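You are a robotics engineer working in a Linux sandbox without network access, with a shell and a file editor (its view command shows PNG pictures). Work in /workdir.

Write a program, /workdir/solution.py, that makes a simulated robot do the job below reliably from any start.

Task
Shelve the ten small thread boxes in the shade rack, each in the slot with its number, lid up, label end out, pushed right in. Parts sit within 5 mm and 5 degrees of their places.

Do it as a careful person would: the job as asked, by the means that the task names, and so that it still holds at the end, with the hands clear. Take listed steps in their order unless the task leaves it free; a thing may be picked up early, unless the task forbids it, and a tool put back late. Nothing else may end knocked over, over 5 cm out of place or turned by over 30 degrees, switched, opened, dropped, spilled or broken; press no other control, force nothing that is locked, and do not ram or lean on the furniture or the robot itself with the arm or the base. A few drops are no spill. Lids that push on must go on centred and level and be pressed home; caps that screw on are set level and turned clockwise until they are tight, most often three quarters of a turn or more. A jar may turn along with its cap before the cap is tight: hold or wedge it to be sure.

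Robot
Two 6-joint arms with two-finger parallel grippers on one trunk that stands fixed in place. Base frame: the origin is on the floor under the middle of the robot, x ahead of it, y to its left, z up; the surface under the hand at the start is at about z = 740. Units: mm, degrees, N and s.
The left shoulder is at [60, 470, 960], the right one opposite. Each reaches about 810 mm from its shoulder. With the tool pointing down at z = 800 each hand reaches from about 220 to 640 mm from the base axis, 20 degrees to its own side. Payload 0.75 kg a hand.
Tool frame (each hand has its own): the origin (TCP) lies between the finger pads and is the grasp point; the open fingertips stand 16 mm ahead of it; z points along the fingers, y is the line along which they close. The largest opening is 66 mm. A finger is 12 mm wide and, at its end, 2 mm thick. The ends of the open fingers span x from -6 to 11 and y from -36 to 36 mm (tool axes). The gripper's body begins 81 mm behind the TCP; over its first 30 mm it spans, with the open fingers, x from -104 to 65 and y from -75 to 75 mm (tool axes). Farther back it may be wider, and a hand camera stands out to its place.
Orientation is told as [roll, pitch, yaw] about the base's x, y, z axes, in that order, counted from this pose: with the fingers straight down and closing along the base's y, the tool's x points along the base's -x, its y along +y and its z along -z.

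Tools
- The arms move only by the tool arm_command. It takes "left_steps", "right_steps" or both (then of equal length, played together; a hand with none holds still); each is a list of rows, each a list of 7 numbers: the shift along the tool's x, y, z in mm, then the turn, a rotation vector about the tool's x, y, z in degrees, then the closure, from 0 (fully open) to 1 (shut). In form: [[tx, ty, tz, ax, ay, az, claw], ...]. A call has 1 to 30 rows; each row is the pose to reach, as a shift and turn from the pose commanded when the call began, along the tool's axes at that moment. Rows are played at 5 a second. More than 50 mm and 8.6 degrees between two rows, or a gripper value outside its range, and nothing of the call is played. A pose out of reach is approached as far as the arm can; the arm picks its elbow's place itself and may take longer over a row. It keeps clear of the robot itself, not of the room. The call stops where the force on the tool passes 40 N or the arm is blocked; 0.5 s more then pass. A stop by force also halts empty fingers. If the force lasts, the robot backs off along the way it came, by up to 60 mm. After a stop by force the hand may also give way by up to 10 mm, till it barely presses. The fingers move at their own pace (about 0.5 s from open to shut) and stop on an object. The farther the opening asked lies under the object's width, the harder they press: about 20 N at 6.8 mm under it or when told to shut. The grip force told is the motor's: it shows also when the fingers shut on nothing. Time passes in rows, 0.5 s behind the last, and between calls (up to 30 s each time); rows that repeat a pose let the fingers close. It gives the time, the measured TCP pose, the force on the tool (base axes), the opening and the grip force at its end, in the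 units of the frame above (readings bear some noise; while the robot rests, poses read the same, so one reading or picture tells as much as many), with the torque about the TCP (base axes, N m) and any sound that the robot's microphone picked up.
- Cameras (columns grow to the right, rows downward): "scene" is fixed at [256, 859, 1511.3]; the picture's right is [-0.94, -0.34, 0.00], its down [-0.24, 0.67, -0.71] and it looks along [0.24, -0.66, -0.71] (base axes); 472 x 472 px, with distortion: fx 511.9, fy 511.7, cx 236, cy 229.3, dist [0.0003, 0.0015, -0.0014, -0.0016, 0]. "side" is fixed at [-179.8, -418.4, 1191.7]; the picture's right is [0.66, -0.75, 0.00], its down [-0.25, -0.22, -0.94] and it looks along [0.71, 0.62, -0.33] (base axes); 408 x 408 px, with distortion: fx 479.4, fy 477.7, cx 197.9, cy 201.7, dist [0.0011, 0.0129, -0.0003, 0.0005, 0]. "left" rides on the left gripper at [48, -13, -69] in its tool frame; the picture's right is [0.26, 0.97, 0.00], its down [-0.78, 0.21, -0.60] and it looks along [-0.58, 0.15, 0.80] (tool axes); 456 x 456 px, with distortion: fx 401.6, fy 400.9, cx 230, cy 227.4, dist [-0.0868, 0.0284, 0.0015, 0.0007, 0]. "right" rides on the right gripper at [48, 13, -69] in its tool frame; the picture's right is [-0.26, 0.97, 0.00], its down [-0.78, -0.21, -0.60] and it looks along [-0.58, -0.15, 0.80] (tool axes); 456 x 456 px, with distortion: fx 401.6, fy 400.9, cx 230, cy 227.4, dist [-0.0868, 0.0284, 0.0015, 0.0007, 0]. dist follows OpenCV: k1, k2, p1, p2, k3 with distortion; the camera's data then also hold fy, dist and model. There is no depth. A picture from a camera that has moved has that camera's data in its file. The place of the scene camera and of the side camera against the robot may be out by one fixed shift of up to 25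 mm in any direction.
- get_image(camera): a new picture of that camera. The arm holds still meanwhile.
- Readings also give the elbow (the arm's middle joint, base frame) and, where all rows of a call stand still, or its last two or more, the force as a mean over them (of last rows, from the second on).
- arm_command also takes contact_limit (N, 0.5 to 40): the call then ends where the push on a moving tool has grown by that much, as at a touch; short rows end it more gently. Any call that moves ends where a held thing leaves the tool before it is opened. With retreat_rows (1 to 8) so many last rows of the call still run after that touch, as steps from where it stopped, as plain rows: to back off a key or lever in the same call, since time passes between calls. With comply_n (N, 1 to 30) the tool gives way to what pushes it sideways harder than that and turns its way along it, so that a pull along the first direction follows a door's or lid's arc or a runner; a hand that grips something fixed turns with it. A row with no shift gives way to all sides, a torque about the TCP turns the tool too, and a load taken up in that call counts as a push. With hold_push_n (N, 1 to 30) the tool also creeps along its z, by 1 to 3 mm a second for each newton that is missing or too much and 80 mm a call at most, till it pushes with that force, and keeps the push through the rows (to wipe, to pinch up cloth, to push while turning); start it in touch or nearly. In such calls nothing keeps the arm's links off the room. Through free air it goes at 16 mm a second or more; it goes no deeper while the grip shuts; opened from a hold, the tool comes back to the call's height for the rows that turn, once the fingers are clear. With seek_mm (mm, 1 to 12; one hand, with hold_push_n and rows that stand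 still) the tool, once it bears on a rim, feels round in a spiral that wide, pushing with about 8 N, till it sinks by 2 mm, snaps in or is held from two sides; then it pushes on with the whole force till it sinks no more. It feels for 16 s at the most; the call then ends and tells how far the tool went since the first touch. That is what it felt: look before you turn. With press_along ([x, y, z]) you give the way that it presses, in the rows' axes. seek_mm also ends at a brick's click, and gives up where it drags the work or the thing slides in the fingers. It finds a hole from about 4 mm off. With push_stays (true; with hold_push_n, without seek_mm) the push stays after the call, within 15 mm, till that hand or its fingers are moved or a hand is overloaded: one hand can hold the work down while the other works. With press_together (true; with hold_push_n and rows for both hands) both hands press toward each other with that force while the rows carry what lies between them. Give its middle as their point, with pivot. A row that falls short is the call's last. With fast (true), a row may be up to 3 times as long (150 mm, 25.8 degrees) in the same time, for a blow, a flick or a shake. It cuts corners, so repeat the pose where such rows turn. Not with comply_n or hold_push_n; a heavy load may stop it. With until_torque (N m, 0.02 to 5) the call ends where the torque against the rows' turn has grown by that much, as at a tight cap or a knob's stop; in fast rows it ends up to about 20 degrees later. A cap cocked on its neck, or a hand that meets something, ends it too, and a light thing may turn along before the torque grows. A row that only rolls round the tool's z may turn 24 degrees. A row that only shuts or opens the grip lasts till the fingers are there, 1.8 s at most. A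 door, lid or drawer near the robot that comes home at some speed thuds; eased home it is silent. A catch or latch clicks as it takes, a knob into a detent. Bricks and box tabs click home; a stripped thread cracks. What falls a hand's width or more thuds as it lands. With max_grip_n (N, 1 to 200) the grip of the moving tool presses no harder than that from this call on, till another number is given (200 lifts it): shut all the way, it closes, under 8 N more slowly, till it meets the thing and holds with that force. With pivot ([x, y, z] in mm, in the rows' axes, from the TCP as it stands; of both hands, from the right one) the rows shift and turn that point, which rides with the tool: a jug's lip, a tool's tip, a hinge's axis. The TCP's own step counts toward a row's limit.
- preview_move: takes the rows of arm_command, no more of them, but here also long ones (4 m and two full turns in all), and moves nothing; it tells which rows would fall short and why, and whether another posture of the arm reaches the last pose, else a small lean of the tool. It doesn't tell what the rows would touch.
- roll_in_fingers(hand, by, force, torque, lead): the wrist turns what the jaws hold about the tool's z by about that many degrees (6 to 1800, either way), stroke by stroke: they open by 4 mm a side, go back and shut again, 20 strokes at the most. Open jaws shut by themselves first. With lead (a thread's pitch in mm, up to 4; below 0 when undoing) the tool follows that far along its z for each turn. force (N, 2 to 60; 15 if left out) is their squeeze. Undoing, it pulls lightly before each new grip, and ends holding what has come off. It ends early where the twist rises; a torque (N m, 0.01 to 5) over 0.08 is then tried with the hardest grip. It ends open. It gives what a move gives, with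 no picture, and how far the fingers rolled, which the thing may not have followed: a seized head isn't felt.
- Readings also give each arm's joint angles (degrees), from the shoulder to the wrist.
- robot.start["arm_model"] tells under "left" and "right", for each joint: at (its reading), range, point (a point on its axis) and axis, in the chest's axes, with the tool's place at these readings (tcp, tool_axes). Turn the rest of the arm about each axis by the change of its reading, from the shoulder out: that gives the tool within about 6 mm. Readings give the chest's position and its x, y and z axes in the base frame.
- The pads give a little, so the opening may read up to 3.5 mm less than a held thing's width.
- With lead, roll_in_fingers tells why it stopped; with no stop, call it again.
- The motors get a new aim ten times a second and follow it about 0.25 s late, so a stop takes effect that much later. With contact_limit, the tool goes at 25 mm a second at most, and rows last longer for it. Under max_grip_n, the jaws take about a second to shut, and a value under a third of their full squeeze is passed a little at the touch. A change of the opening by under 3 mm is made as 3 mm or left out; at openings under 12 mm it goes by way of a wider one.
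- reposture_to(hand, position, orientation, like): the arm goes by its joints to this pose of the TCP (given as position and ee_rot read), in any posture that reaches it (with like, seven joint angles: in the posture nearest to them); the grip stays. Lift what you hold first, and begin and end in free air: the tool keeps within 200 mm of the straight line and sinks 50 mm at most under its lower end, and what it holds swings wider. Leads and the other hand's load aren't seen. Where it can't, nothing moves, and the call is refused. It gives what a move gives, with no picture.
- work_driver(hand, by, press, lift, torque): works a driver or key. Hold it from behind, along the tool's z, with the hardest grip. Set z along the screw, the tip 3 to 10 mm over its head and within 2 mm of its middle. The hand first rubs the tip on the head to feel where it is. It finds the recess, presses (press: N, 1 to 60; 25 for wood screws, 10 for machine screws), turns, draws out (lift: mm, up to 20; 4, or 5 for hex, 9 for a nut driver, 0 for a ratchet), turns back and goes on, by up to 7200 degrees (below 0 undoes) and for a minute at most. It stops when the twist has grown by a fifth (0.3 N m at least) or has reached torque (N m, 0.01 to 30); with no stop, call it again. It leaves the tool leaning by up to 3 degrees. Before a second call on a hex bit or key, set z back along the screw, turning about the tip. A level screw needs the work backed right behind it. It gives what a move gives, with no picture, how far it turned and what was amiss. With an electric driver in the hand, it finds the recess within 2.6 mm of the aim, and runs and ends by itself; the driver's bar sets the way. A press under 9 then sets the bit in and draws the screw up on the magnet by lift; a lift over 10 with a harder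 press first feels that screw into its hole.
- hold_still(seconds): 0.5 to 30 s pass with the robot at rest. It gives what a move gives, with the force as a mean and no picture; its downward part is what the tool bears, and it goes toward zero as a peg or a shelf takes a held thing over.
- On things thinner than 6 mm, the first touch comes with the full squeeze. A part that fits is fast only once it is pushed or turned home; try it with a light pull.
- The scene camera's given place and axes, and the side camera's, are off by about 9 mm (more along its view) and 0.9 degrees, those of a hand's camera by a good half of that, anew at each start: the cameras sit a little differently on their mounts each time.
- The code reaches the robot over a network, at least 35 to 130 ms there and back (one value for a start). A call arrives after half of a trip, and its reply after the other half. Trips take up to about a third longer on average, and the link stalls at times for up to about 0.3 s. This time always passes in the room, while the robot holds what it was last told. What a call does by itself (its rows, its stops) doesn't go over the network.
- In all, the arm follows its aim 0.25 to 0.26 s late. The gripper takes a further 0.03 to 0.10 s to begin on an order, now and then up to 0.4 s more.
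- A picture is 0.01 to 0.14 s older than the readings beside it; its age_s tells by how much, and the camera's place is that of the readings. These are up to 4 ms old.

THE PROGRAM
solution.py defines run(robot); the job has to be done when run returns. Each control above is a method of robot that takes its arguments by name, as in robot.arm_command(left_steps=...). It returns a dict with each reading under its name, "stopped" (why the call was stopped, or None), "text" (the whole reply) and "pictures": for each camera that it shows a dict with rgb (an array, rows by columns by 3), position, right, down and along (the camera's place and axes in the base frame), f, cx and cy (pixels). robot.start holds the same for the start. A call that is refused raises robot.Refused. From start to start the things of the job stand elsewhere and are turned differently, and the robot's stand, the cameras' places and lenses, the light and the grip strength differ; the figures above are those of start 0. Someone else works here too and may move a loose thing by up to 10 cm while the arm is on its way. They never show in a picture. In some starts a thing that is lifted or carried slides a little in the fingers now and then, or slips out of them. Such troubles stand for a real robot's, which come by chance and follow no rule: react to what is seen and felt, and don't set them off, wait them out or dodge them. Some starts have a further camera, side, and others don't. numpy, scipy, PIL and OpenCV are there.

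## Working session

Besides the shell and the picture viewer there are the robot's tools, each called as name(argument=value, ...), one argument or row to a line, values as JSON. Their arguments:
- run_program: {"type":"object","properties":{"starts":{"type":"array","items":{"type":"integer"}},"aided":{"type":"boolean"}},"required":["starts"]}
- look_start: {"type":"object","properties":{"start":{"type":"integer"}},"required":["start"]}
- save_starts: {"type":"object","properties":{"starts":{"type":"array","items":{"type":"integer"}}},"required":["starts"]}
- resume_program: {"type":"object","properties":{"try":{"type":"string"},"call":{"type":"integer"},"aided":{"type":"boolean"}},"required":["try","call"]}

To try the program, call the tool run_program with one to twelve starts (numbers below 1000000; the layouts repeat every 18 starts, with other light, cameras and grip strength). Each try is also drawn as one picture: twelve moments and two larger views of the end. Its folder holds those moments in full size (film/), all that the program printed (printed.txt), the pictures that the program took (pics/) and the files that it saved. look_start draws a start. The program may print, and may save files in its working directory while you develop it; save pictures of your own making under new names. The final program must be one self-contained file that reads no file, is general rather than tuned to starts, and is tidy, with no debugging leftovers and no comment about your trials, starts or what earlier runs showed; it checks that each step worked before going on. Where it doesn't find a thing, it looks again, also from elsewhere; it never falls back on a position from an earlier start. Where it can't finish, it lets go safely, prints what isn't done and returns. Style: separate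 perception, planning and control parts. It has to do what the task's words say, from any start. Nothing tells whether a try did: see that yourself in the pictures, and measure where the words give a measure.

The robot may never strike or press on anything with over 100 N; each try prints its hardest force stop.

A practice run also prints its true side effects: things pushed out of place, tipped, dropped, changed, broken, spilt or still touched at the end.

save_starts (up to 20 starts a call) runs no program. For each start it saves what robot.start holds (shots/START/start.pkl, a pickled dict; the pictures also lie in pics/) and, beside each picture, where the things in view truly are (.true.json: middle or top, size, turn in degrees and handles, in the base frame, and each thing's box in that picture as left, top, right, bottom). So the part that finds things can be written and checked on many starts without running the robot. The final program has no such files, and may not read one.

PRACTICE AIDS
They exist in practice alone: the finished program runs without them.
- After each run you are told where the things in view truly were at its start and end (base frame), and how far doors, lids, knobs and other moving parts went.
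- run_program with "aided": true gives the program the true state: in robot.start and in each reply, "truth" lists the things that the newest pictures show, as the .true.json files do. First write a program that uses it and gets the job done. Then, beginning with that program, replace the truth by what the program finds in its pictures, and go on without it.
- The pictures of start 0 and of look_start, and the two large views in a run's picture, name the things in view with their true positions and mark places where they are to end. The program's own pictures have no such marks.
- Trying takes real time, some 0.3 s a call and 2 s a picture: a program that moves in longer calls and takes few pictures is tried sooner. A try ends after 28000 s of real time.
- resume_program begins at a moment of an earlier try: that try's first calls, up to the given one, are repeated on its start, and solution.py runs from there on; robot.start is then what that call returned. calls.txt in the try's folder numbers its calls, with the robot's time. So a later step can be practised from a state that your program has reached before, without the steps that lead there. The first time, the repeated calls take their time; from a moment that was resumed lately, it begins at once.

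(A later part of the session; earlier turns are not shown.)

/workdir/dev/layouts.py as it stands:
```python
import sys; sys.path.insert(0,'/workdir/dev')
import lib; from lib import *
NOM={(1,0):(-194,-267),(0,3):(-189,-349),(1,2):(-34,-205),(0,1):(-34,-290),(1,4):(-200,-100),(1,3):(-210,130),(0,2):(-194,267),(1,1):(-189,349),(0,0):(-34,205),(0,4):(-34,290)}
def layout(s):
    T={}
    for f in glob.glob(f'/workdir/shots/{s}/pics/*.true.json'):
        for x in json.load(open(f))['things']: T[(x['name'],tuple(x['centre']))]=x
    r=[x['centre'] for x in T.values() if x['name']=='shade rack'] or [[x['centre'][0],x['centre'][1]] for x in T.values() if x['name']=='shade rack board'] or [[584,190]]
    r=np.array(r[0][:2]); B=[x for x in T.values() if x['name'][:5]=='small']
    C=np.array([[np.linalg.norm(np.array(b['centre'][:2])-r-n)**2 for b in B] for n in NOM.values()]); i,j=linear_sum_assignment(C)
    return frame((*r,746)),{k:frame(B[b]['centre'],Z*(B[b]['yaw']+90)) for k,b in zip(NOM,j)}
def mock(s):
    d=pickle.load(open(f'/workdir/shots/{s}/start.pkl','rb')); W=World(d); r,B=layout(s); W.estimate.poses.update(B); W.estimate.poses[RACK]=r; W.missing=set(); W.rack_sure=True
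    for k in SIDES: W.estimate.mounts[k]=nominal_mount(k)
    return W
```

run_program(
  starts=[72,73,74,75,76,77,78,79,80,81,82,83],
)

```text
start 72: the program ran to its end; ended at 816 s after 429 calls; force stops 0; side effects: none; picture: runs/021_start72/film.png
truly, at the start (base frame, mm): small thread box middle [346.0, -81.0, 767.0], turned -97.0 degrees; small thread box middle [395.0, 539.0, 767.0], turned -89.0 degrees; small thread box middle [550.0, -15.0, 767.0], turned -91.0 degrees; small thread box middle [371.0, 300.0, 767.0], turned -155.0 degrees; small thread box middle [370.0, 69.0, 767.0], turned 14.0 degrees; small thread box middle [550.0, 395.0, 767.0], turned 89.0 degrees; small thread box middle [569.0, -120.0, 767.0], turned -131.0 degrees; small thread box middle [390.0, 457.0, 767.0], turned -90.0 degrees; small thread box middle [395.0, -159.0, 767.0], turned 91.0 degrees; small thread box middle [519.0, 514.0, 767.0], turned -160.0 degrees; shade rack middle [584.0, 190.0, 821.0], turned -90.0 degrees; shade rack board middle [585.0, 190.0, 743.0], turned -90.0 degrees
truly, at the end (base frame, mm): small thread box middle [595.0, 302.0, 867.0], turned -90.0 degrees; small thread box middle [595.0, 247.0, 867.0], turned -90.0 degrees; small thread box middle [595.0, 191.0, 867.0], turned -90.0 degrees; small thread box middle [595.0, 134.0, 867.0], turned -90.0 degrees; small thread box middle [595.0, 77.0, 867.0], turned -90.0 degrees; small thread box middle [595.0, 302.0, 801.0], turned -90.0 degrees; small thread box middle [595.0, 245.0, 801.0], turned -90.0 degrees; small thread box middle [595.0, 190.0, 801.0], turned -90.0 degrees; small thread box middle [595.0, 135.0, 801.0], turned -90.0 degrees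; small thread box middle [595.0, 77.0, 801.0], turned -90.0 degrees; orange banded cone middle [365.0, 627.0, 787.0], turned 70.0 degrees; purple banded cone middle [443.0, 627.0, 787.0], turned -150.0 degrees; knurled nut middle [555.0, -550.0, 825.0], turned -90.0 degrees; cracked drive wheel middle [555.0, -550.0, 809.0], turned 0.0 degrees; pink banded cone middle [365.0, 705.0, 787.0], turned 0.0 degrees; new drive wheel middle [535.0, -430.0, 768.0], turned 0.0 degrees
Trying again: the box slid in the fingers.
Trying again: things are not where they were.
Trying again: no room for the fingers.

start 73: the program ran to its end; ended at 603 s after 329 calls; force stops 0; side effects: none; picture: runs/021_start73/film.png
truly, at the start (base frame, mm): small thread box middle [390.0, 23.0, 767.0], turned -90.0 degrees; small thread box middle [454.0, 629.0, 767.0], turned -97.0 degrees; small thread box middle [550.0, 85.0, 767.0], turned -91.0 degrees; small thread box middle [338.0, 426.0, 767.0], turned 26.0 degrees; small thread box middle [332.0, 161.0, 767.0], turned -37.0 degrees; small thread box middle [565.0, 505.0, 767.0], turned -93.0 degrees; small thread box middle [550.0, 0.0, 767.0], turned -89.0 degrees; small thread box middle [390.0, 557.0, 767.0], turned -90.0 degrees; small thread box middle [395.0, -59.0, 767.0], turned 91.0 degrees; small thread box middle [561.0, 613.0, 767.0], turned -6.0 degrees; new drive wheel middle [535.0, -330.0, 768.0], turned 0.0 degrees; peg block middle [535.0, -330.0, 753.0], turned -90.0 degrees; shade rack middle [584.0, 290.0, 821.0], turned -90.0 degrees
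truly, at the end (base frame, mm): small thread box middle [595.0, 403.0, 867.0], turned -90.0 degrees; small thread box middle [595.0, 347.0, 867.0], turned -90.0 degrees; small thread box middle [595.0, 291.0, 867.0], turned -90.0 degrees; small thread box middle [594.0, 234.0, 867.0], turned -90.0 degrees; small thread box middle [595.0, 179.0, 867.0], turned -90.0 degrees; small thread box middle [595.0, 403.0, 801.0], turned -90.0 degrees; small thread box middle [595.0, 347.0, 801.0], turned -90.0 degrees; small thread box middle [595.0, 290.0, 801.0], turned -90.0 degrees; small thread box middle [595.0, 233.0, 801.0], turned -90.0 degrees; small thread box middle [595.0, 177.0, 801.0], turned -90.0 degrees; knurled nut middle [555.0, -450.0, 825.0], turned -90.0 degrees; cracked drive wheel middle [555.0, -450.0, 809.0], turned 0.0 degrees; orange banded cone middle [365.0, 727.0, 787.0], turned 70.0 degrees; bobbin winder middle [555.0, -500.0, 790.0], turned -90.0 degrees; purple banded cone middle [443.0, 727.0, 787.0], turned -150.0 degrees; new drive wheel middle [535.0, -330.0, 768.0], turned 0.0 degrees

start 74: the program ran to its end; ended at 799 s after 410 calls; force stops 0; side effects: none; picture: runs/021_start74/film.png
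truly, at the start (base frame, mm): small thread box middle [390.0, -77.0, 767.0], turned -90.0 degrees; small thread box middle [343.0, 539.0, 767.0], turned -98.0 degrees; small thread box middle [550.0, -15.0, 767.0], turned -91.0 degrees; small thread box middle [340.0, 322.0, 767.0], turned -83.0 degrees; small thread box middle [341.0, 54.0, 767.0], turned -83.0 degrees; small thread box middle [550.0, 395.0, 767.0], turned 89.0 degrees; small thread box middle [529.0, -121.0, 767.0], turned -43.0 degrees; small thread box middle [359.0, 450.0, 767.0], turned 101.0 degrees; small thread box middle [413.0, -180.0, 767.0], turned -16.0 degrees; small thread box middle [550.0, 480.0, 767.0], turned -89.0 degrees; shade rack middle [584.0, 190.0, 821.0], turned -90.0 degrees; shade rack board middle [585.0, 190.0, 743.0], turned -90.0 degrees; new drive wheel middle [535.0, -430.0, 768.0], turned 0.0 degrees; peg block middle [535.0, -430.0, 753.0], turned -90.0 degrees
truly, at the end (base frame, mm): small thread box middle [595.0, 301.0, 867.0], turned -90.0 degrees; small thread box middle [595.0, 245.0, 867.0], turned -90.0 degrees; small thread box middle [595.0, 190.0, 867.0], turned -90.0 degrees; small thread box middle [595.0, 133.0, 867.0], turned -90.0 degrees; small thread box middle [595.0, 79.0, 867.0], turned -90.0 degrees; small thread box middle [595.0, 301.0, 801.0], turned -90.0 degrees; small thread box middle [595.0, 247.0, 801.0], turned -90.0 degrees; small thread box middle [595.0, 190.0, 801.0], turned -90.0 degrees; small thread box middle [595.0, 135.0, 801.0], turned -90.0 degrees; small thread box middle [595.0, 78.0, 801.0], turned -90.0 degrees; orange banded cone middle [365.0, 627.0, 787.0], turned 70.0 degrees; purple banded cone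 middle [443.0, 627.0, 787.0], turned -150.0 degrees; knurled nut middle [555.0, -550.0, 825.0], turned -90.0 degrees; pink banded cone middle [365.0, 705.0, 787.0], turned 0.0 degrees; cracked drive wheel middle [555.0, -550.0, 809.0], turned 0.0 degrees; new drive wheel middle [535.0, -430.0, 768.0], turned 0.0 degrees
Trying again: the box slipped out.
Trying again: the box slid in the fingers.

start 75: the program ran to its end; ended at 756 s after 406 calls; force stops 0; side effects: none; picture: runs/021_start75/film.png
truly, at the start (base frame, mm): small thread box middle [440.0, -27.0, 767.0], turned -90.0 degrees; small thread box middle [445.0, 589.0, 767.0], turned -89.0 degrees; small thread box middle [600.0, 35.0, 767.0], turned -91.0 degrees; small thread box middle [402.0, 350.0, 767.0], turned 175.0 degrees; small thread box middle [402.0, 110.0, 767.0], turned -65.0 degrees; small thread box middle [600.0, 445.0, 767.0], turned 89.0 degrees; small thread box middle [566.0, -71.0, 767.0], turned -159.0 degrees; small thread box middle [392.0, 485.0, 767.0], turned -115.0 degrees; small thread box middle [394.0, -120.0, 767.0], turned 78.0 degrees; small thread box middle [615.0, 533.0, 767.0], turned 84.0 degrees; shade rack middle [634.0, 240.0, 821.0], turned -90.0 degrees; shade rack board middle [635.0, 240.0, 743.0], turned -90.0 degrees; new drive wheel middle [585.0, -380.0, 768.0], turned 0.0 degrees
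truly, at the end (base frame, mm): small thread box middle [645.0, 353.0, 867.0], turned -90.0 degrees; small thread box middle [645.0, 297.0, 867.0], turned -90.0 degrees; small thread box middle [645.0, 240.0, 867.0], turned -90.0 degrees; small thread box middle [645.0, 185.0, 867.0], turned -90.0 degrees; small thread box middle [645.0, 128.0, 867.0], turned -90.0 degrees; small thread box middle [645.0, 351.0, 801.0], turned -90.0 degrees; small thread box middle [645.0, 297.0, 801.0], turned -90.0 degrees; small thread box middle [645.0, 241.0, 801.0], turned -90.0 degrees; small thread box middle [645.0, 185.0, 801.0], turned -90.0 degrees; small thread box middle [645.0, 129.0, 801.0], turned -90.0 degrees; orange banded cone middle [415.0, 677.0, 787.0], turned 70.0 degrees; knurled nut middle [605.0, -500.0, 825.0], turned -90.0 degrees; purple banded cone middle [493.0, 677.0, 787.0], turned -150.0 degrees; cracked drive wheel middle [605.0, -500.0, 809.0], turned 0.0 degrees; pink banded cone middle [415.0, 755.0, 787.0], turned 0.0 degrees; new drive wheel middle [585.0, -380.0, 768.0], turned 0.0 degrees

start 76: the program ran to its end; ended at 792 s after 424 calls; force stops 0; side effects: none; picture: runs/021_start76/film.png
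truly, at the start (base frame, mm): small thread box middle [390.0, 23.0, 767.0], turned -90.0 degrees; small thread box middle [398.0, 652.0, 767.0], turned -88.0 degrees; small thread box middle [529.0, 69.0, 767.0], turned 177.0 degrees; small thread box middle [420.0, 392.0, 767.0], turned 37.0 degrees; small thread box middle [446.0, 197.0, 767.0], turned -14.0 degrees; small thread box middle [550.0, 495.0, 767.0], turned 89.0 degrees; small thread box middle [582.0, -40.0, 767.0], turned -98.0 degrees; small thread box middle [390.0, 557.0, 767.0], turned -90.0 degrees; small thread box middle [395.0, -59.0, 767.0], turned 91.0 degrees; small thread box middle [561.0, 633.0, 767.0], turned 122.0 degrees; shade rack middle [584.0, 290.0, 821.0], turned -90.0 degrees; shade rack board middle [585.0, 290.0, 743.0], turned -90.0 degrees; new drive wheel middle [535.0, -330.0, 768.0], turned 0.0 degrees; leaflet middle [784.0, 290.0, 879.0], turned -90.0 degrees; peg block middle [535.0, -330.0, 753.0], turned -90.0 degrees
truly, at the end (base frame, mm): small thread box middle [595.0, 401.0, 867.0], turned -90.0 degrees; small thread box middle [595.0, 347.0, 867.0], turned -90.0 degrees; small thread box middle [595.0, 290.0, 867.0], turned -90.0 degrees; small thread box middle [595.0, 235.0, 867.0], turned -90.0 degrees; small thread box middle [595.0, 179.0, 867.0], turned -90.0 degrees; small thread box middle [595.0, 402.0, 801.0], turned -90.0 degrees; small thread box middle [595.0, 346.0, 801.0], turned -90.0 degrees; small thread box middle [595.0, 291.0, 801.0], turned -90.0 degrees; small thread box middle [595.0, 234.0, 801.0], turned -90.0 degrees; small thread box middle [595.0, 179.0, 801.0], turned -90.0 degrees; knurled nut middle [555.0, -450.0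, 825.0], turned -90.0 degrees; cracked drive wheel middle [555.0, -450.0, 809.0], turned 0.0 degrees; orange banded cone middle [365.0, 727.0, 787.0], turned 70.0 degrees; bobbin winder middle [555.0, -500.0, 790.0], turned -90.0 degrees; new drive wheel middle [535.0, -330.0, 768.0], turned 0.0 degrees; purple banded cone middle [443.0, 727.0, 787.0], turned -150.0 degrees

start 77: the program ran to its end; ended at 768 s after 403 calls; force stops 0; side effects: none; picture: runs/021_start77/film.png
truly, at the start (base frame, mm): small thread box middle [340.0, -27.0, 767.0], turned -90.0 degrees; small thread box middle [345.0, 589.0, 767.0], turned -89.0 degrees; small thread box middle [500.0, 35.0, 767.0], turned -91.0 degrees; small thread box middle [337.0, 388.0, 767.0], turned -100.0 degrees; small thread box middle [352.0, 97.0, 767.0], turned 32.0 degrees; small thread box middle [500.0, 445.0, 767.0], turned 89.0 degrees; small thread box middle [504.0, -93.0, 767.0], turned -35.0 degrees; small thread box middle [366.0, 506.0, 767.0], turned -86.0 degrees; small thread box middle [341.0, -122.0, 767.0], turned 58.0 degrees; small thread box middle [500.0, 530.0, 767.0], turned -89.0 degrees; shade rack middle [534.0, 240.0, 821.0], turned -90.0 degrees; shade rack board middle [535.0, 240.0, 743.0], turned -90.0 degrees; leaflet middle [734.0, 240.0, 879.0], turned -90.0 degrees
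truly, at the end (base frame, mm): small thread box middle [545.0, 353.0, 867.0], turned -90.0 degrees; small thread box middle [545.0, 297.0, 867.0], turned -90.0 degrees; small thread box middle [545.0, 241.0, 867.0], turned -90.0 degrees; small thread box middle [545.0, 184.0, 867.0], turned -90.0 degrees; small thread box middle [545.0, 127.0, 867.0], turned -90.0 degrees; small thread box middle [545.0, 353.0, 801.0], turned -90.0 degrees; small thread box middle [545.0, 296.0, 801.0], turned -90.0 degrees; small thread box middle [545.0, 240.0, 801.0], turned -90.0 degrees; small thread box middle [545.0, 184.0, 801.0], turned -90.0 degrees; small thread box middle [545.0, 128.0, 801.0], turned -90.0 degrees; knurled nut middle [505.0, -500.0, 825.0], turned -90.0 degrees; cracked drive wheel middle [505.0, -500.0, 809.0], turned 0.0 degrees; orange banded cone middle [315.0, 677.0, 787.0], turned 70.0 degrees; purple banded cone middle [393.0, 677.0, 787.0], turned -150.0 degrees; new drive wheel middle [485.0, -380.0, 768.0], turned 0.0 degrees; bobbin winder middle [505.0, -550.0, 790.0], turned -90.0 degrees

start 78: the program ran to its end; ended at 734 s after 396 calls; force stops 0; side effects: none; picture: runs/021_start78/film.png
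truly, at the start (base frame, mm): small thread box middle [357.0, 5.0, 767.0], turned -68.0 degrees; small thread box middle [395.0, 589.0, 767.0], turned -89.0 degrees; small thread box middle [550.0, 35.0, 767.0], turned -91.0 degrees; small thread box middle [382.0, 391.0, 767.0], turned 36.0 degrees; small thread box middle [414.0, 127.0, 767.0], turned 134.0 degrees; small thread box middle [550.0, 445.0, 767.0], turned 89.0 degrees; small thread box middle [550.0, -50.0, 767.0], turned -89.0 degrees; small thread box middle [390.0, 507.0, 767.0], turned -90.0 degrees; small thread box middle [395.0, -109.0, 767.0], turned 91.0 degrees; small thread box middle [562.0, 560.0, 767.0], turned -74.0 degrees; new drive wheel middle [535.0, -380.0, 768.0], turned 0.0 degrees; shade rack middle [584.0, 240.0, 821.0], turned -90.0 degrees; peg block middle [535.0, -380.0, 753.0], turned -90.0 degrees
truly, at the end (base frame, mm): small thread box middle [595.0, 352.0, 867.0], turned -90.0 degrees; small thread box middle [595.0, 297.0, 867.0], turned -90.0 degrees; small thread box middle [595.0, 240.0, 867.0], turned -90.0 degrees; small thread box middle [595.0, 183.0, 867.0], turned -90.0 degrees; small thread box middle [595.0, 129.0, 867.0], turned -90.0 degrees; small thread box middle [595.0, 353.0, 801.0], turned -90.0 degrees; small thread box middle [595.0, 296.0, 801.0], turned -90.0 degrees; small thread box middle [595.0, 241.0, 801.0], turned -90.0 degrees; small thread box middle [595.0, 185.0, 801.0], turned -90.0 degrees; small thread box middle [595.0, 127.0, 801.0], turned -90.0 degrees; knurled nut middle [555.0, -500.0, 825.0], turned -90.0 degrees; orange banded cone middle [365.0, 677.0, 787.0], turned 70.0 degrees; cracked drive wheel middle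 [555.0, -500.0, 809.0], turned 0.0 degrees; purple banded cone middle [443.0, 677.0, 787.0], turned -150.0 degrees; new drive wheel middle [535.0, -380.0, 768.0], turned 0.0 degrees; bobbin winder middle [555.0, -550.0, 790.0], turned -90.0 degrees

start 79: the program ran to its end; ended at 730 s after 375 calls; force stops 0; side effects: none; picture: runs/021_start79/film.png
truly, at the start (base frame, mm): small thread box middle [390.0, -77.0, 767.0], turned -90.0 degrees; small thread box middle [395.0, 539.0, 767.0], turned -89.0 degrees; small thread box middle [550.0, -15.0, 767.0], turned -91.0 degrees; small thread box middle [355.0, 339.0, 767.0], turned 87.0 degrees; small thread box middle [454.0, 92.0, 767.0], turned -174.0 degrees; small thread box middle [550.0, 395.0, 767.0], turned 89.0 degrees; small thread box middle [550.0, -100.0, 767.0], turned -89.0 degrees; small thread box middle [390.0, 457.0, 767.0], turned -90.0 degrees; small thread box middle [395.0, -159.0, 767.0], turned 91.0 degrees; small thread box middle [566.0, 505.0, 767.0], turned 36.0 degrees; shade rack middle [584.0, 190.0, 821.0], turned -90.0 degrees
truly, at the end (base frame, mm): small thread box middle [595.0, 302.0, 867.0], turned -90.0 degrees; small thread box middle [595.0, 245.0, 867.0], turned -90.0 degrees; small thread box middle [595.0, 191.0, 867.0], turned -90.0 degrees; small thread box middle [595.0, 134.0, 867.0], turned -90.0 degrees; small thread box middle [595.0, 78.0, 867.0], turned -90.0 degrees; small thread box middle [595.0, 302.0, 801.0], turned -90.0 degrees; small thread box middle [595.0, 245.0, 801.0], turned -90.0 degrees; small thread box middle [595.0, 191.0, 801.0], turned -90.0 degrees; small thread box middle [595.0, 135.0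, 801.0], turned -90.0 degrees; small thread box middle [595.0, 78.0, 801.0], turned -90.0 degrees; orange banded cone middle [365.0, 627.0, 787.0], turned 70.0 degrees; purple banded cone middle [443.0, 627.0, 787.0], turned -150.0 degrees; knurled nut middle [555.0, -550.0, 825.0], turned -90.0 degrees; pink banded cone middle [365.0, 705.0, 787.0], turned 0.0 degrees; cracked drive wheel middle [555.0, -550.0, 809.0], turned 0.0 degrees; new drive wheel middle [535.0, -430.0, 768.0], turned 0.0 degrees

start 80: the program ran to its end; ended at 914 s after 462 calls; force stops 0; side effects: none; picture: runs/021_start80/film.png
truly, at the start (base frame, mm): small thread box middle [340.0, -127.0, 767.0], turned -90.0 degrees; small thread box middle [345.0, 489.0, 767.0], turned -89.0 degrees; small thread box middle [500.0, -65.0, 767.0], turned -91.0 degrees; small thread box middle [328.0, 254.0, 767.0], turned 155.0 degrees; small thread box middle [294.0, 23.0, 767.0], turned 13.0 degrees; small thread box middle [500.0, 345.0, 767.0], turned 89.0 degrees; small thread box middle [493.0, -185.0, 767.0], turned 31.0 degrees; small thread box middle [340.0, 407.0, 767.0], turned -90.0 degrees; small thread box middle [345.0, -209.0, 767.0], turned 91.0 degrees; small thread box middle [535.0, 436.0, 767.0], turned -59.0 degrees; shade rack middle [534.0, 140.0, 821.0], turned -90.0 degrees; shade rack board middle [535.0, 140.0, 743.0], turned -90.0 degrees; leaflet middle [734.0, 140.0, 879.0], turned -90.0 degrees
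truly, at the end (base frame, mm): small thread box middle [545.0, 251.0, 867.0], turned -90.0 degrees; small thread box middle [545.0, 197.0, 867.0], turned -90.0 degrees; small thread box middle [545.0, 140.0, 867.0], turned -90.0 degrees; small thread box middle [545.0, 85.0, 867.0], turned -90.0 degrees; small thread box middle [545.0, 28.0, 867.0], turned -90.0 degrees; small thread box middle [545.0, 253.0, 801.0], turned -90.0 degrees; small thread box middle [545.0, 197.0, 801.0], turned -90.0 degrees; small thread box middle [545.0, 141.0, 801.0], turned -90.0 degrees; small thread box middle [545.0, 83.0, 801.0], turned -90.0 degrees; small thread box middle [545.0, 29.0, 801.0], turned -90.0 degrees; orange banded cone middle [315.0, 577.0, 787.0], turned 70.0 degrees; purple banded cone middle [393.0, 577.0, 787.0], turned -150.0 degrees; knurled nut middle [505.0, -600.0, 825.0], turned -90.0 degrees; pink banded cone middle [315.0, 655.0, 787.0], turned 0.0 degrees; new drive wheel middle [485.0, -480.0, 768.0], turned 0.0 degrees; cracked drive wheel middle [505.0, -600.0, 809.0], turned 0.0 degrees
Trying again: the box slipped out.
Trying again: the box slipped out.
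Trying again: things are not where they were.
Trying again: the box slipped out.

start 81: the program ran to its end; ended at 639 s after 335 calls; force stops 0; side effects: none; picture: runs/021_start81/film.png
truly, at the start (base frame, mm): small thread box middle [390.0, 23.0, 767.0], turned -90.0 degrees; small thread box middle [395.0, 639.0, 767.0], turned -89.0 degrees; small thread box middle [550.0, 85.0, 767.0], turned -91.0 degrees; small thread box middle [344.0, 489.0, 767.0], turned 95.0 degrees; small thread box middle [368.0, 148.0, 767.0], turned -27.0 degrees; small thread box middle [577.0, 495.0, 767.0], turned -112.0 degrees; small thread box middle [539.0, -48.0, 767.0], turned -130.0 degrees; small thread box middle [390.0, 557.0, 767.0], turned -90.0 degrees; small thread box middle [355.0, -78.0, 767.0], turned 148.0 degrees; small thread box middle [550.0, 580.0, 767.0], turned -89.0 degrees; shade rack middle [584.0, 290.0, 821.0], turned -90.0 degrees; new drive wheel middle [535.0, -330.0, 768.0], turned 0.0 degrees; peg block middle [535.0, -330.0, 753.0], turned -90.0 degrees; shade rack board middle [585.0, 290.0, 743.0], turned -90.0 degrees
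truly, at the end (base frame, mm): small thread box middle [595.0, 403.0, 867.0], turned -90.0 degrees; small thread box middle [595.0, 346.0, 867.0], turned -90.0 degrees; small thread box middle [595.0, 291.0, 867.0], turned -90.0 degrees; small thread box middle [595.0, 235.0, 867.0], turned -90.0 degrees; small thread box middle [595.0, 178.0, 867.0], turned -90.0 degrees; small thread box middle [595.0, 403.0, 801.0], turned -90.0 degrees; small thread box middle [595.0, 347.0, 801.0], turned -90.0 degrees; small thread box middle [595.0, 290.0, 801.0], turned -90.0 degrees; small thread box middle [595.0, 235.0, 801.0], turned -90.0 degrees; small thread box middle [595.0, 178.0, 801.0], turned -90.0 degrees; knurled nut middle [555.0, -450.0, 825.0], turned -90.0 degrees; cracked drive wheel middle [555.0, -450.0, 809.0], turned 0.0 degrees; orange banded cone middle [365.0, 727.0, 787.0], turned 70.0 degrees; bobbin winder middle [555.0, -500.0, 790.0], turned -90.0 degrees; purple banded cone middle [443.0, 727.0, 787.0], turned -150.0 degrees; new drive wheel middle [535.0, -330.0, 768.0], turned 0.0 degrees

start 82: the program ran to its end; ended at 723 s after 362 calls; force stops 0; side effects: none; picture: runs/021_start82/film.png
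truly, at the start (base frame, mm): small thread box middle [390.0, -27.0, 767.0], turned -90.0 degrees; small thread box middle [395.0, 589.0, 767.0], turned -89.0 degrees; small thread box middle [550.0, 35.0, 767.0], turned -91.0 degrees; small thread box middle [393.0, 334.0, 767.0], turned 65.0 degrees; small thread box middle [402.0, 117.0, 767.0], turned -139.0 degrees; small thread box middle [580.0, 463.0, 767.0], turned -96.0 degrees; small thread box middle [535.0, -67.0, 767.0], turned -127.0 degrees; small thread box middle [390.0, 507.0, 767.0], turned -90.0 degrees; small thread box middle [395.0, -109.0, 767.0], turned 91.0 degrees; small thread box middle [541.0, 569.0, 767.0], turned 47.0 degrees; shade rack middle [584.0, 240.0, 821.0], turned -90.0 degrees; shade rack board middle [585.0, 240.0, 743.0], turned -90.0 degrees; new drive wheel middle [535.0, -380.0, 768.0], turned 0.0 degrees; peg block middle [535.0, -380.0, 753.0], turned -90.0 degrees
truly, at the end (base frame, mm): small thread box middle [595.0, 352.0, 867.0], turned -90.0 degrees; small thread box middle [595.0, 295.0, 867.0], turned -90.0 degrees; small thread box middle [595.0, 241.0, 867.0], turned -90.0 degrees; small thread box middle [595.0, 183.0, 867.0], turned -90.0 degrees; small thread box middle [595.0, 127.0, 867.0], turned -90.0 degrees; small thread box middle [595.0, 352.0, 801.0], turned -90.0 degrees; small thread box middle [595.0, 297.0, 801.0], turned -90.0 degrees; small thread box middle [595.0, 240.0, 801.0], turned -90.0 degrees; small thread box middle [595.0, 182.0, 801.0], turned -90.0 degrees; small thread box middle [595.0, 127.0, 801.0], turned -90.0 degrees; knurled nut middle [555.0, -500.0, 825.0], turned -90.0 degrees; orange banded cone middle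 [365.0, 677.0, 787.0], turned 70.0 degrees; cracked drive wheel middle [555.0, -500.0, 809.0], turned 0.0 degrees; purple banded cone middle [443.0, 677.0, 787.0], turned -150.0 degrees; new drive wheel middle [535.0, -380.0, 768.0], turned 0.0 degrees; bobbin winder middle [555.0, -550.0, 790.0], turned -90.0 degrees
Trying again: things are not where they were.

start 83: the program ran to its end; ended at 735 s after 386 calls; force stops 0; side effects: none; picture: runs/021_start83/film.png
truly, at the start (base frame, mm): small thread box middle [390.0, -77.0, 767.0], turned -90.0 degrees; small thread box middle [395.0, 539.0, 767.0], turned -89.0 degrees; small thread box middle [550.0, -15.0, 767.0], turned -91.0 degrees; small thread box middle [412.0, 371.0, 767.0], turned 76.0 degrees; small thread box middle [357.0, 61.0, 767.0], turned -80.0 degrees; small thread box middle [550.0, 395.0, 767.0], turned 89.0 degrees; small thread box middle [509.0, -135.0, 767.0], turned 15.0 degrees; small thread box middle [390.0, 457.0, 767.0], turned -90.0 degrees; small thread box middle [395.0, -159.0, 767.0], turned 91.0 degrees; small thread box middle [541.0, 520.0, 767.0], turned 160.0 degrees; shade rack middle [584.0, 190.0, 821.0], turned -90.0 degrees; shade rack board middle [585.0, 190.0, 743.0], turned -90.0 degrees
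truly, at the end (base frame, mm): small thread box middle [595.0, 303.0, 867.0], turned -90.0 degrees; small thread box middle [595.0, 247.0, 867.0], turned -90.0 degrees; small thread box middle [595.0, 190.0, 867.0], turned -90.0 degrees; small thread box middle [595.0, 135.0, 867.0], turned -90.0 degrees; small thread box middle [595.0, 78.0, 867.0], turned -90.0 degrees; small thread box middle [595.0, 303.0, 801.0], turned -90.0 degrees; small thread box middle [595.0, 247.0, 801.0], turned -90.0 degrees; small thread box middle [595.0, 189.0, 801.0], turned -90.0 degrees; small thread box middle [595.0, 133.0, 801.0], turned -90.0 degrees; small thread box middle [595.0, 78.0, 801.0], turned -90.0 degrees; orange banded cone middle [365.0, 627.0, 787.0], turned 70.0 degrees; purple banded cone middle [443.0, 627.0, 787.0], turned -150.0 degrees; knurled nut middle [555.0, -550.0, 825.0], turned -90.0 degrees; pink banded cone middle [365.0, 705.0, 787.0], turned 0.0 degrees; cracked drive wheel middle [555.0, -550.0, 809.0], turned 0.0 degrees; new drive wheel middle [535.0, -430.0, 768.0], turned 0.0 degrees
```

```bash
grep -E "FAIL|NO|Error" /tmp/m0.txt /tmp/m1.txt | head; wc -l /tmp/m0.txt /tmp/m1.txt; pgrep -af mv3.py; cd /workdir/dev; cat build.sh; diff -r src src_020 && echo same
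```

```text
/tmp/m0.txt:241 7 OK 19 [584. 190.] (0, 4) [ 25. 361. 126.] 43s NOCARRYl04[ 25. 361. 126.] NOCARRYl04[ 25. 361. 126.] NOCARRYl04[ 25. 361. 126.] NOCARRYl04[ 25. 361. 126.] NOCARRYl04[ 25. 361. 126.] dragl04[-16. -37.]
  104 /tmp/m0.txt
  105 /tmp/m1.txt
  209 total
#!/bin/bash
cd /workdir; cat dev/src/*.py > solution.py
[ "$1" = final ] || cat dev/debug.py >> solution.py
[ "$1" = harness ] && cat dev/harness.py >> solution.py
python -c "import ast;ast.parse(open('solution.py').read())" && wc -l solution.py
same
```

```bash
pkill -f mv3.py; cd /workdir/dev; grep -c " OK " /tmp/m0.txt /tmp/m1.txt; grep -v " OK " /tmp/m0.txt /tmp/m1.txt | head; ./build.sh final; cd /workdir; grep -nE "open\(|pickle|truth|imwrite|np\.save|debug|/workdir|start [0-9]" solution.py | head -20; sed -n 1,60p solution.py; tail -60 solution.py
```

```text
/tmp/m0.txt:104
/tmp/m1.txt:106
2180 solution.py
"""Shelves ten thread boxes in the shade rack.

Parts: geometry and part models, perception, world state, planning, control and the task.
Units are mm, degrees, N and s. A pose is a 4 x 4 matrix; a twist is a shift and a rotation vector.
"""
import itertools
import math
from dataclasses import dataclass

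import cv2
import numpy as np
from scipy.spatial.transform import Rotation

# ======================================================================================
# Geometry
# ======================================================================================

X, Y, Z = np.eye(3)
RAD = math.pi / 180


def frame(shift=(0, 0, 0), rotation=(0, 0, 0)):
    pose = np.eye(4)
    pose[:3, :3] = cv2.Rodrigues(np.asarray(rotation, float) * RAD)[0]
    pose[:3, 3] = shift
    return pose


def nudge(vector):
    return frame(vector[:3], vector[3:])


def twist(pose):
    return np.r_[pose[:3, 3], Rotation.from_matrix(pose[:3, :3]).as_rotvec(degrees=True)]


def inverse(pose):
    result = np.eye(4)
    result[:3, :3] = pose[:3, :3].T
    result[:3, 3] = -pose[:3, :3].T @ pose[:3, 3]
    return result


def apply(pose, points):
    """Points carried by one pose, or by each of a stack of poses."""
    points = np.asarray(points, float)
    if pose.ndim == 3:
        return points @ pose[:, :3, :3].transpose(0, 2, 1) + pose[:, None, :3, 3]
    return points @ pose[:3, :3].T + pose[:3, 3]


def adjoint(pose):
    """Maps a small twist in the pose's own axes to the same motion in the outer axes."""
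    rotation, (x, y, z) = pose[:3, :3], pose[:3, 3] * RAD
    lever = np.array([[0, -z, y], [z, 0, -x], [-y, x, 0]])
    return np.block([[rotation, lever @ rotation], [np.zeros((3, 3)), rotation]])


def blend(start, goal, share):
    return start @ nudge(twist(inverse(start) @ goal) * share)
    def left_to_do(self):
        return [slot for slot in SLOTS if not self.world.seated(slot)]

    def step(self):
        """Does the next thing; gives False when there is nothing more that can be done."""
        world = self.world
        sought = sorted(world.missing - self.given_up(), key=lambda slot: (self.searches[slot], slot))
        loose = [slot for slot in world.lying() if not world.seated(slot) and self.pushes[slot] < MOST_PUSHES]
        lined_up = [slot for slot in loose if world.in_lane(slot)]
        movable = [slot for slot in loose if self.drags[slot] < len(PRESS_FORCES)]
        stubborn = [slot for slot in movable if self.planner.failures[slot] >= 5 * (self.drags[slot] + 1)]
        if world.load:
            self.let_go(self.arms[world.load.side])
        elif not (world.rack_known() and self.surveyed):
            return self.survey()
        elif sought:
            self.search(sought[0])
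        elif lined_up:
            self.push(lined_up[0])
        elif plan := self.planner.next_drag(stubborn):
            self.drag(plan)
        elif job := loose and self.planner.next_job(loose):
            self.do(job)
        elif plan := self.planner.next_drag(movable):
            self.drag(plan)
        elif loose and self.second_looks:
            self.second_looks -= 1
            world.missing.update(loose)
        elif world.unconfirmed - world.missing - set(loose):
            self.inspect()
        else:
            return False
        return True

    def work(self):
        for arm in self.arms.values():
            arm.read(self.robot.hold_still(seconds=0.5))
            arm.look()
        for _ in range(MOST_STEPS):
            try:
                if not self.step():
                    return
            except (Interrupted, ValueError) as trouble:
                print(f"Trying again: {trouble}.")

    def finish(self):
        for arm in self.arms.values():
            try:
                self.let_go(arm)
                self.park(arm)
            except Interrupted as trouble:
                print(f"The {arm.side} hand could not draw back: {trouble}.")
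        for tier, column in self.left_to_do():
            print(f"Not done: {('lower', 'upper')[tier]} shelf, slot {column + 1} from the left.")


def run(robot):
    shelving = Shelving(robot)
    shelving.work()
    shelving.finish()
```

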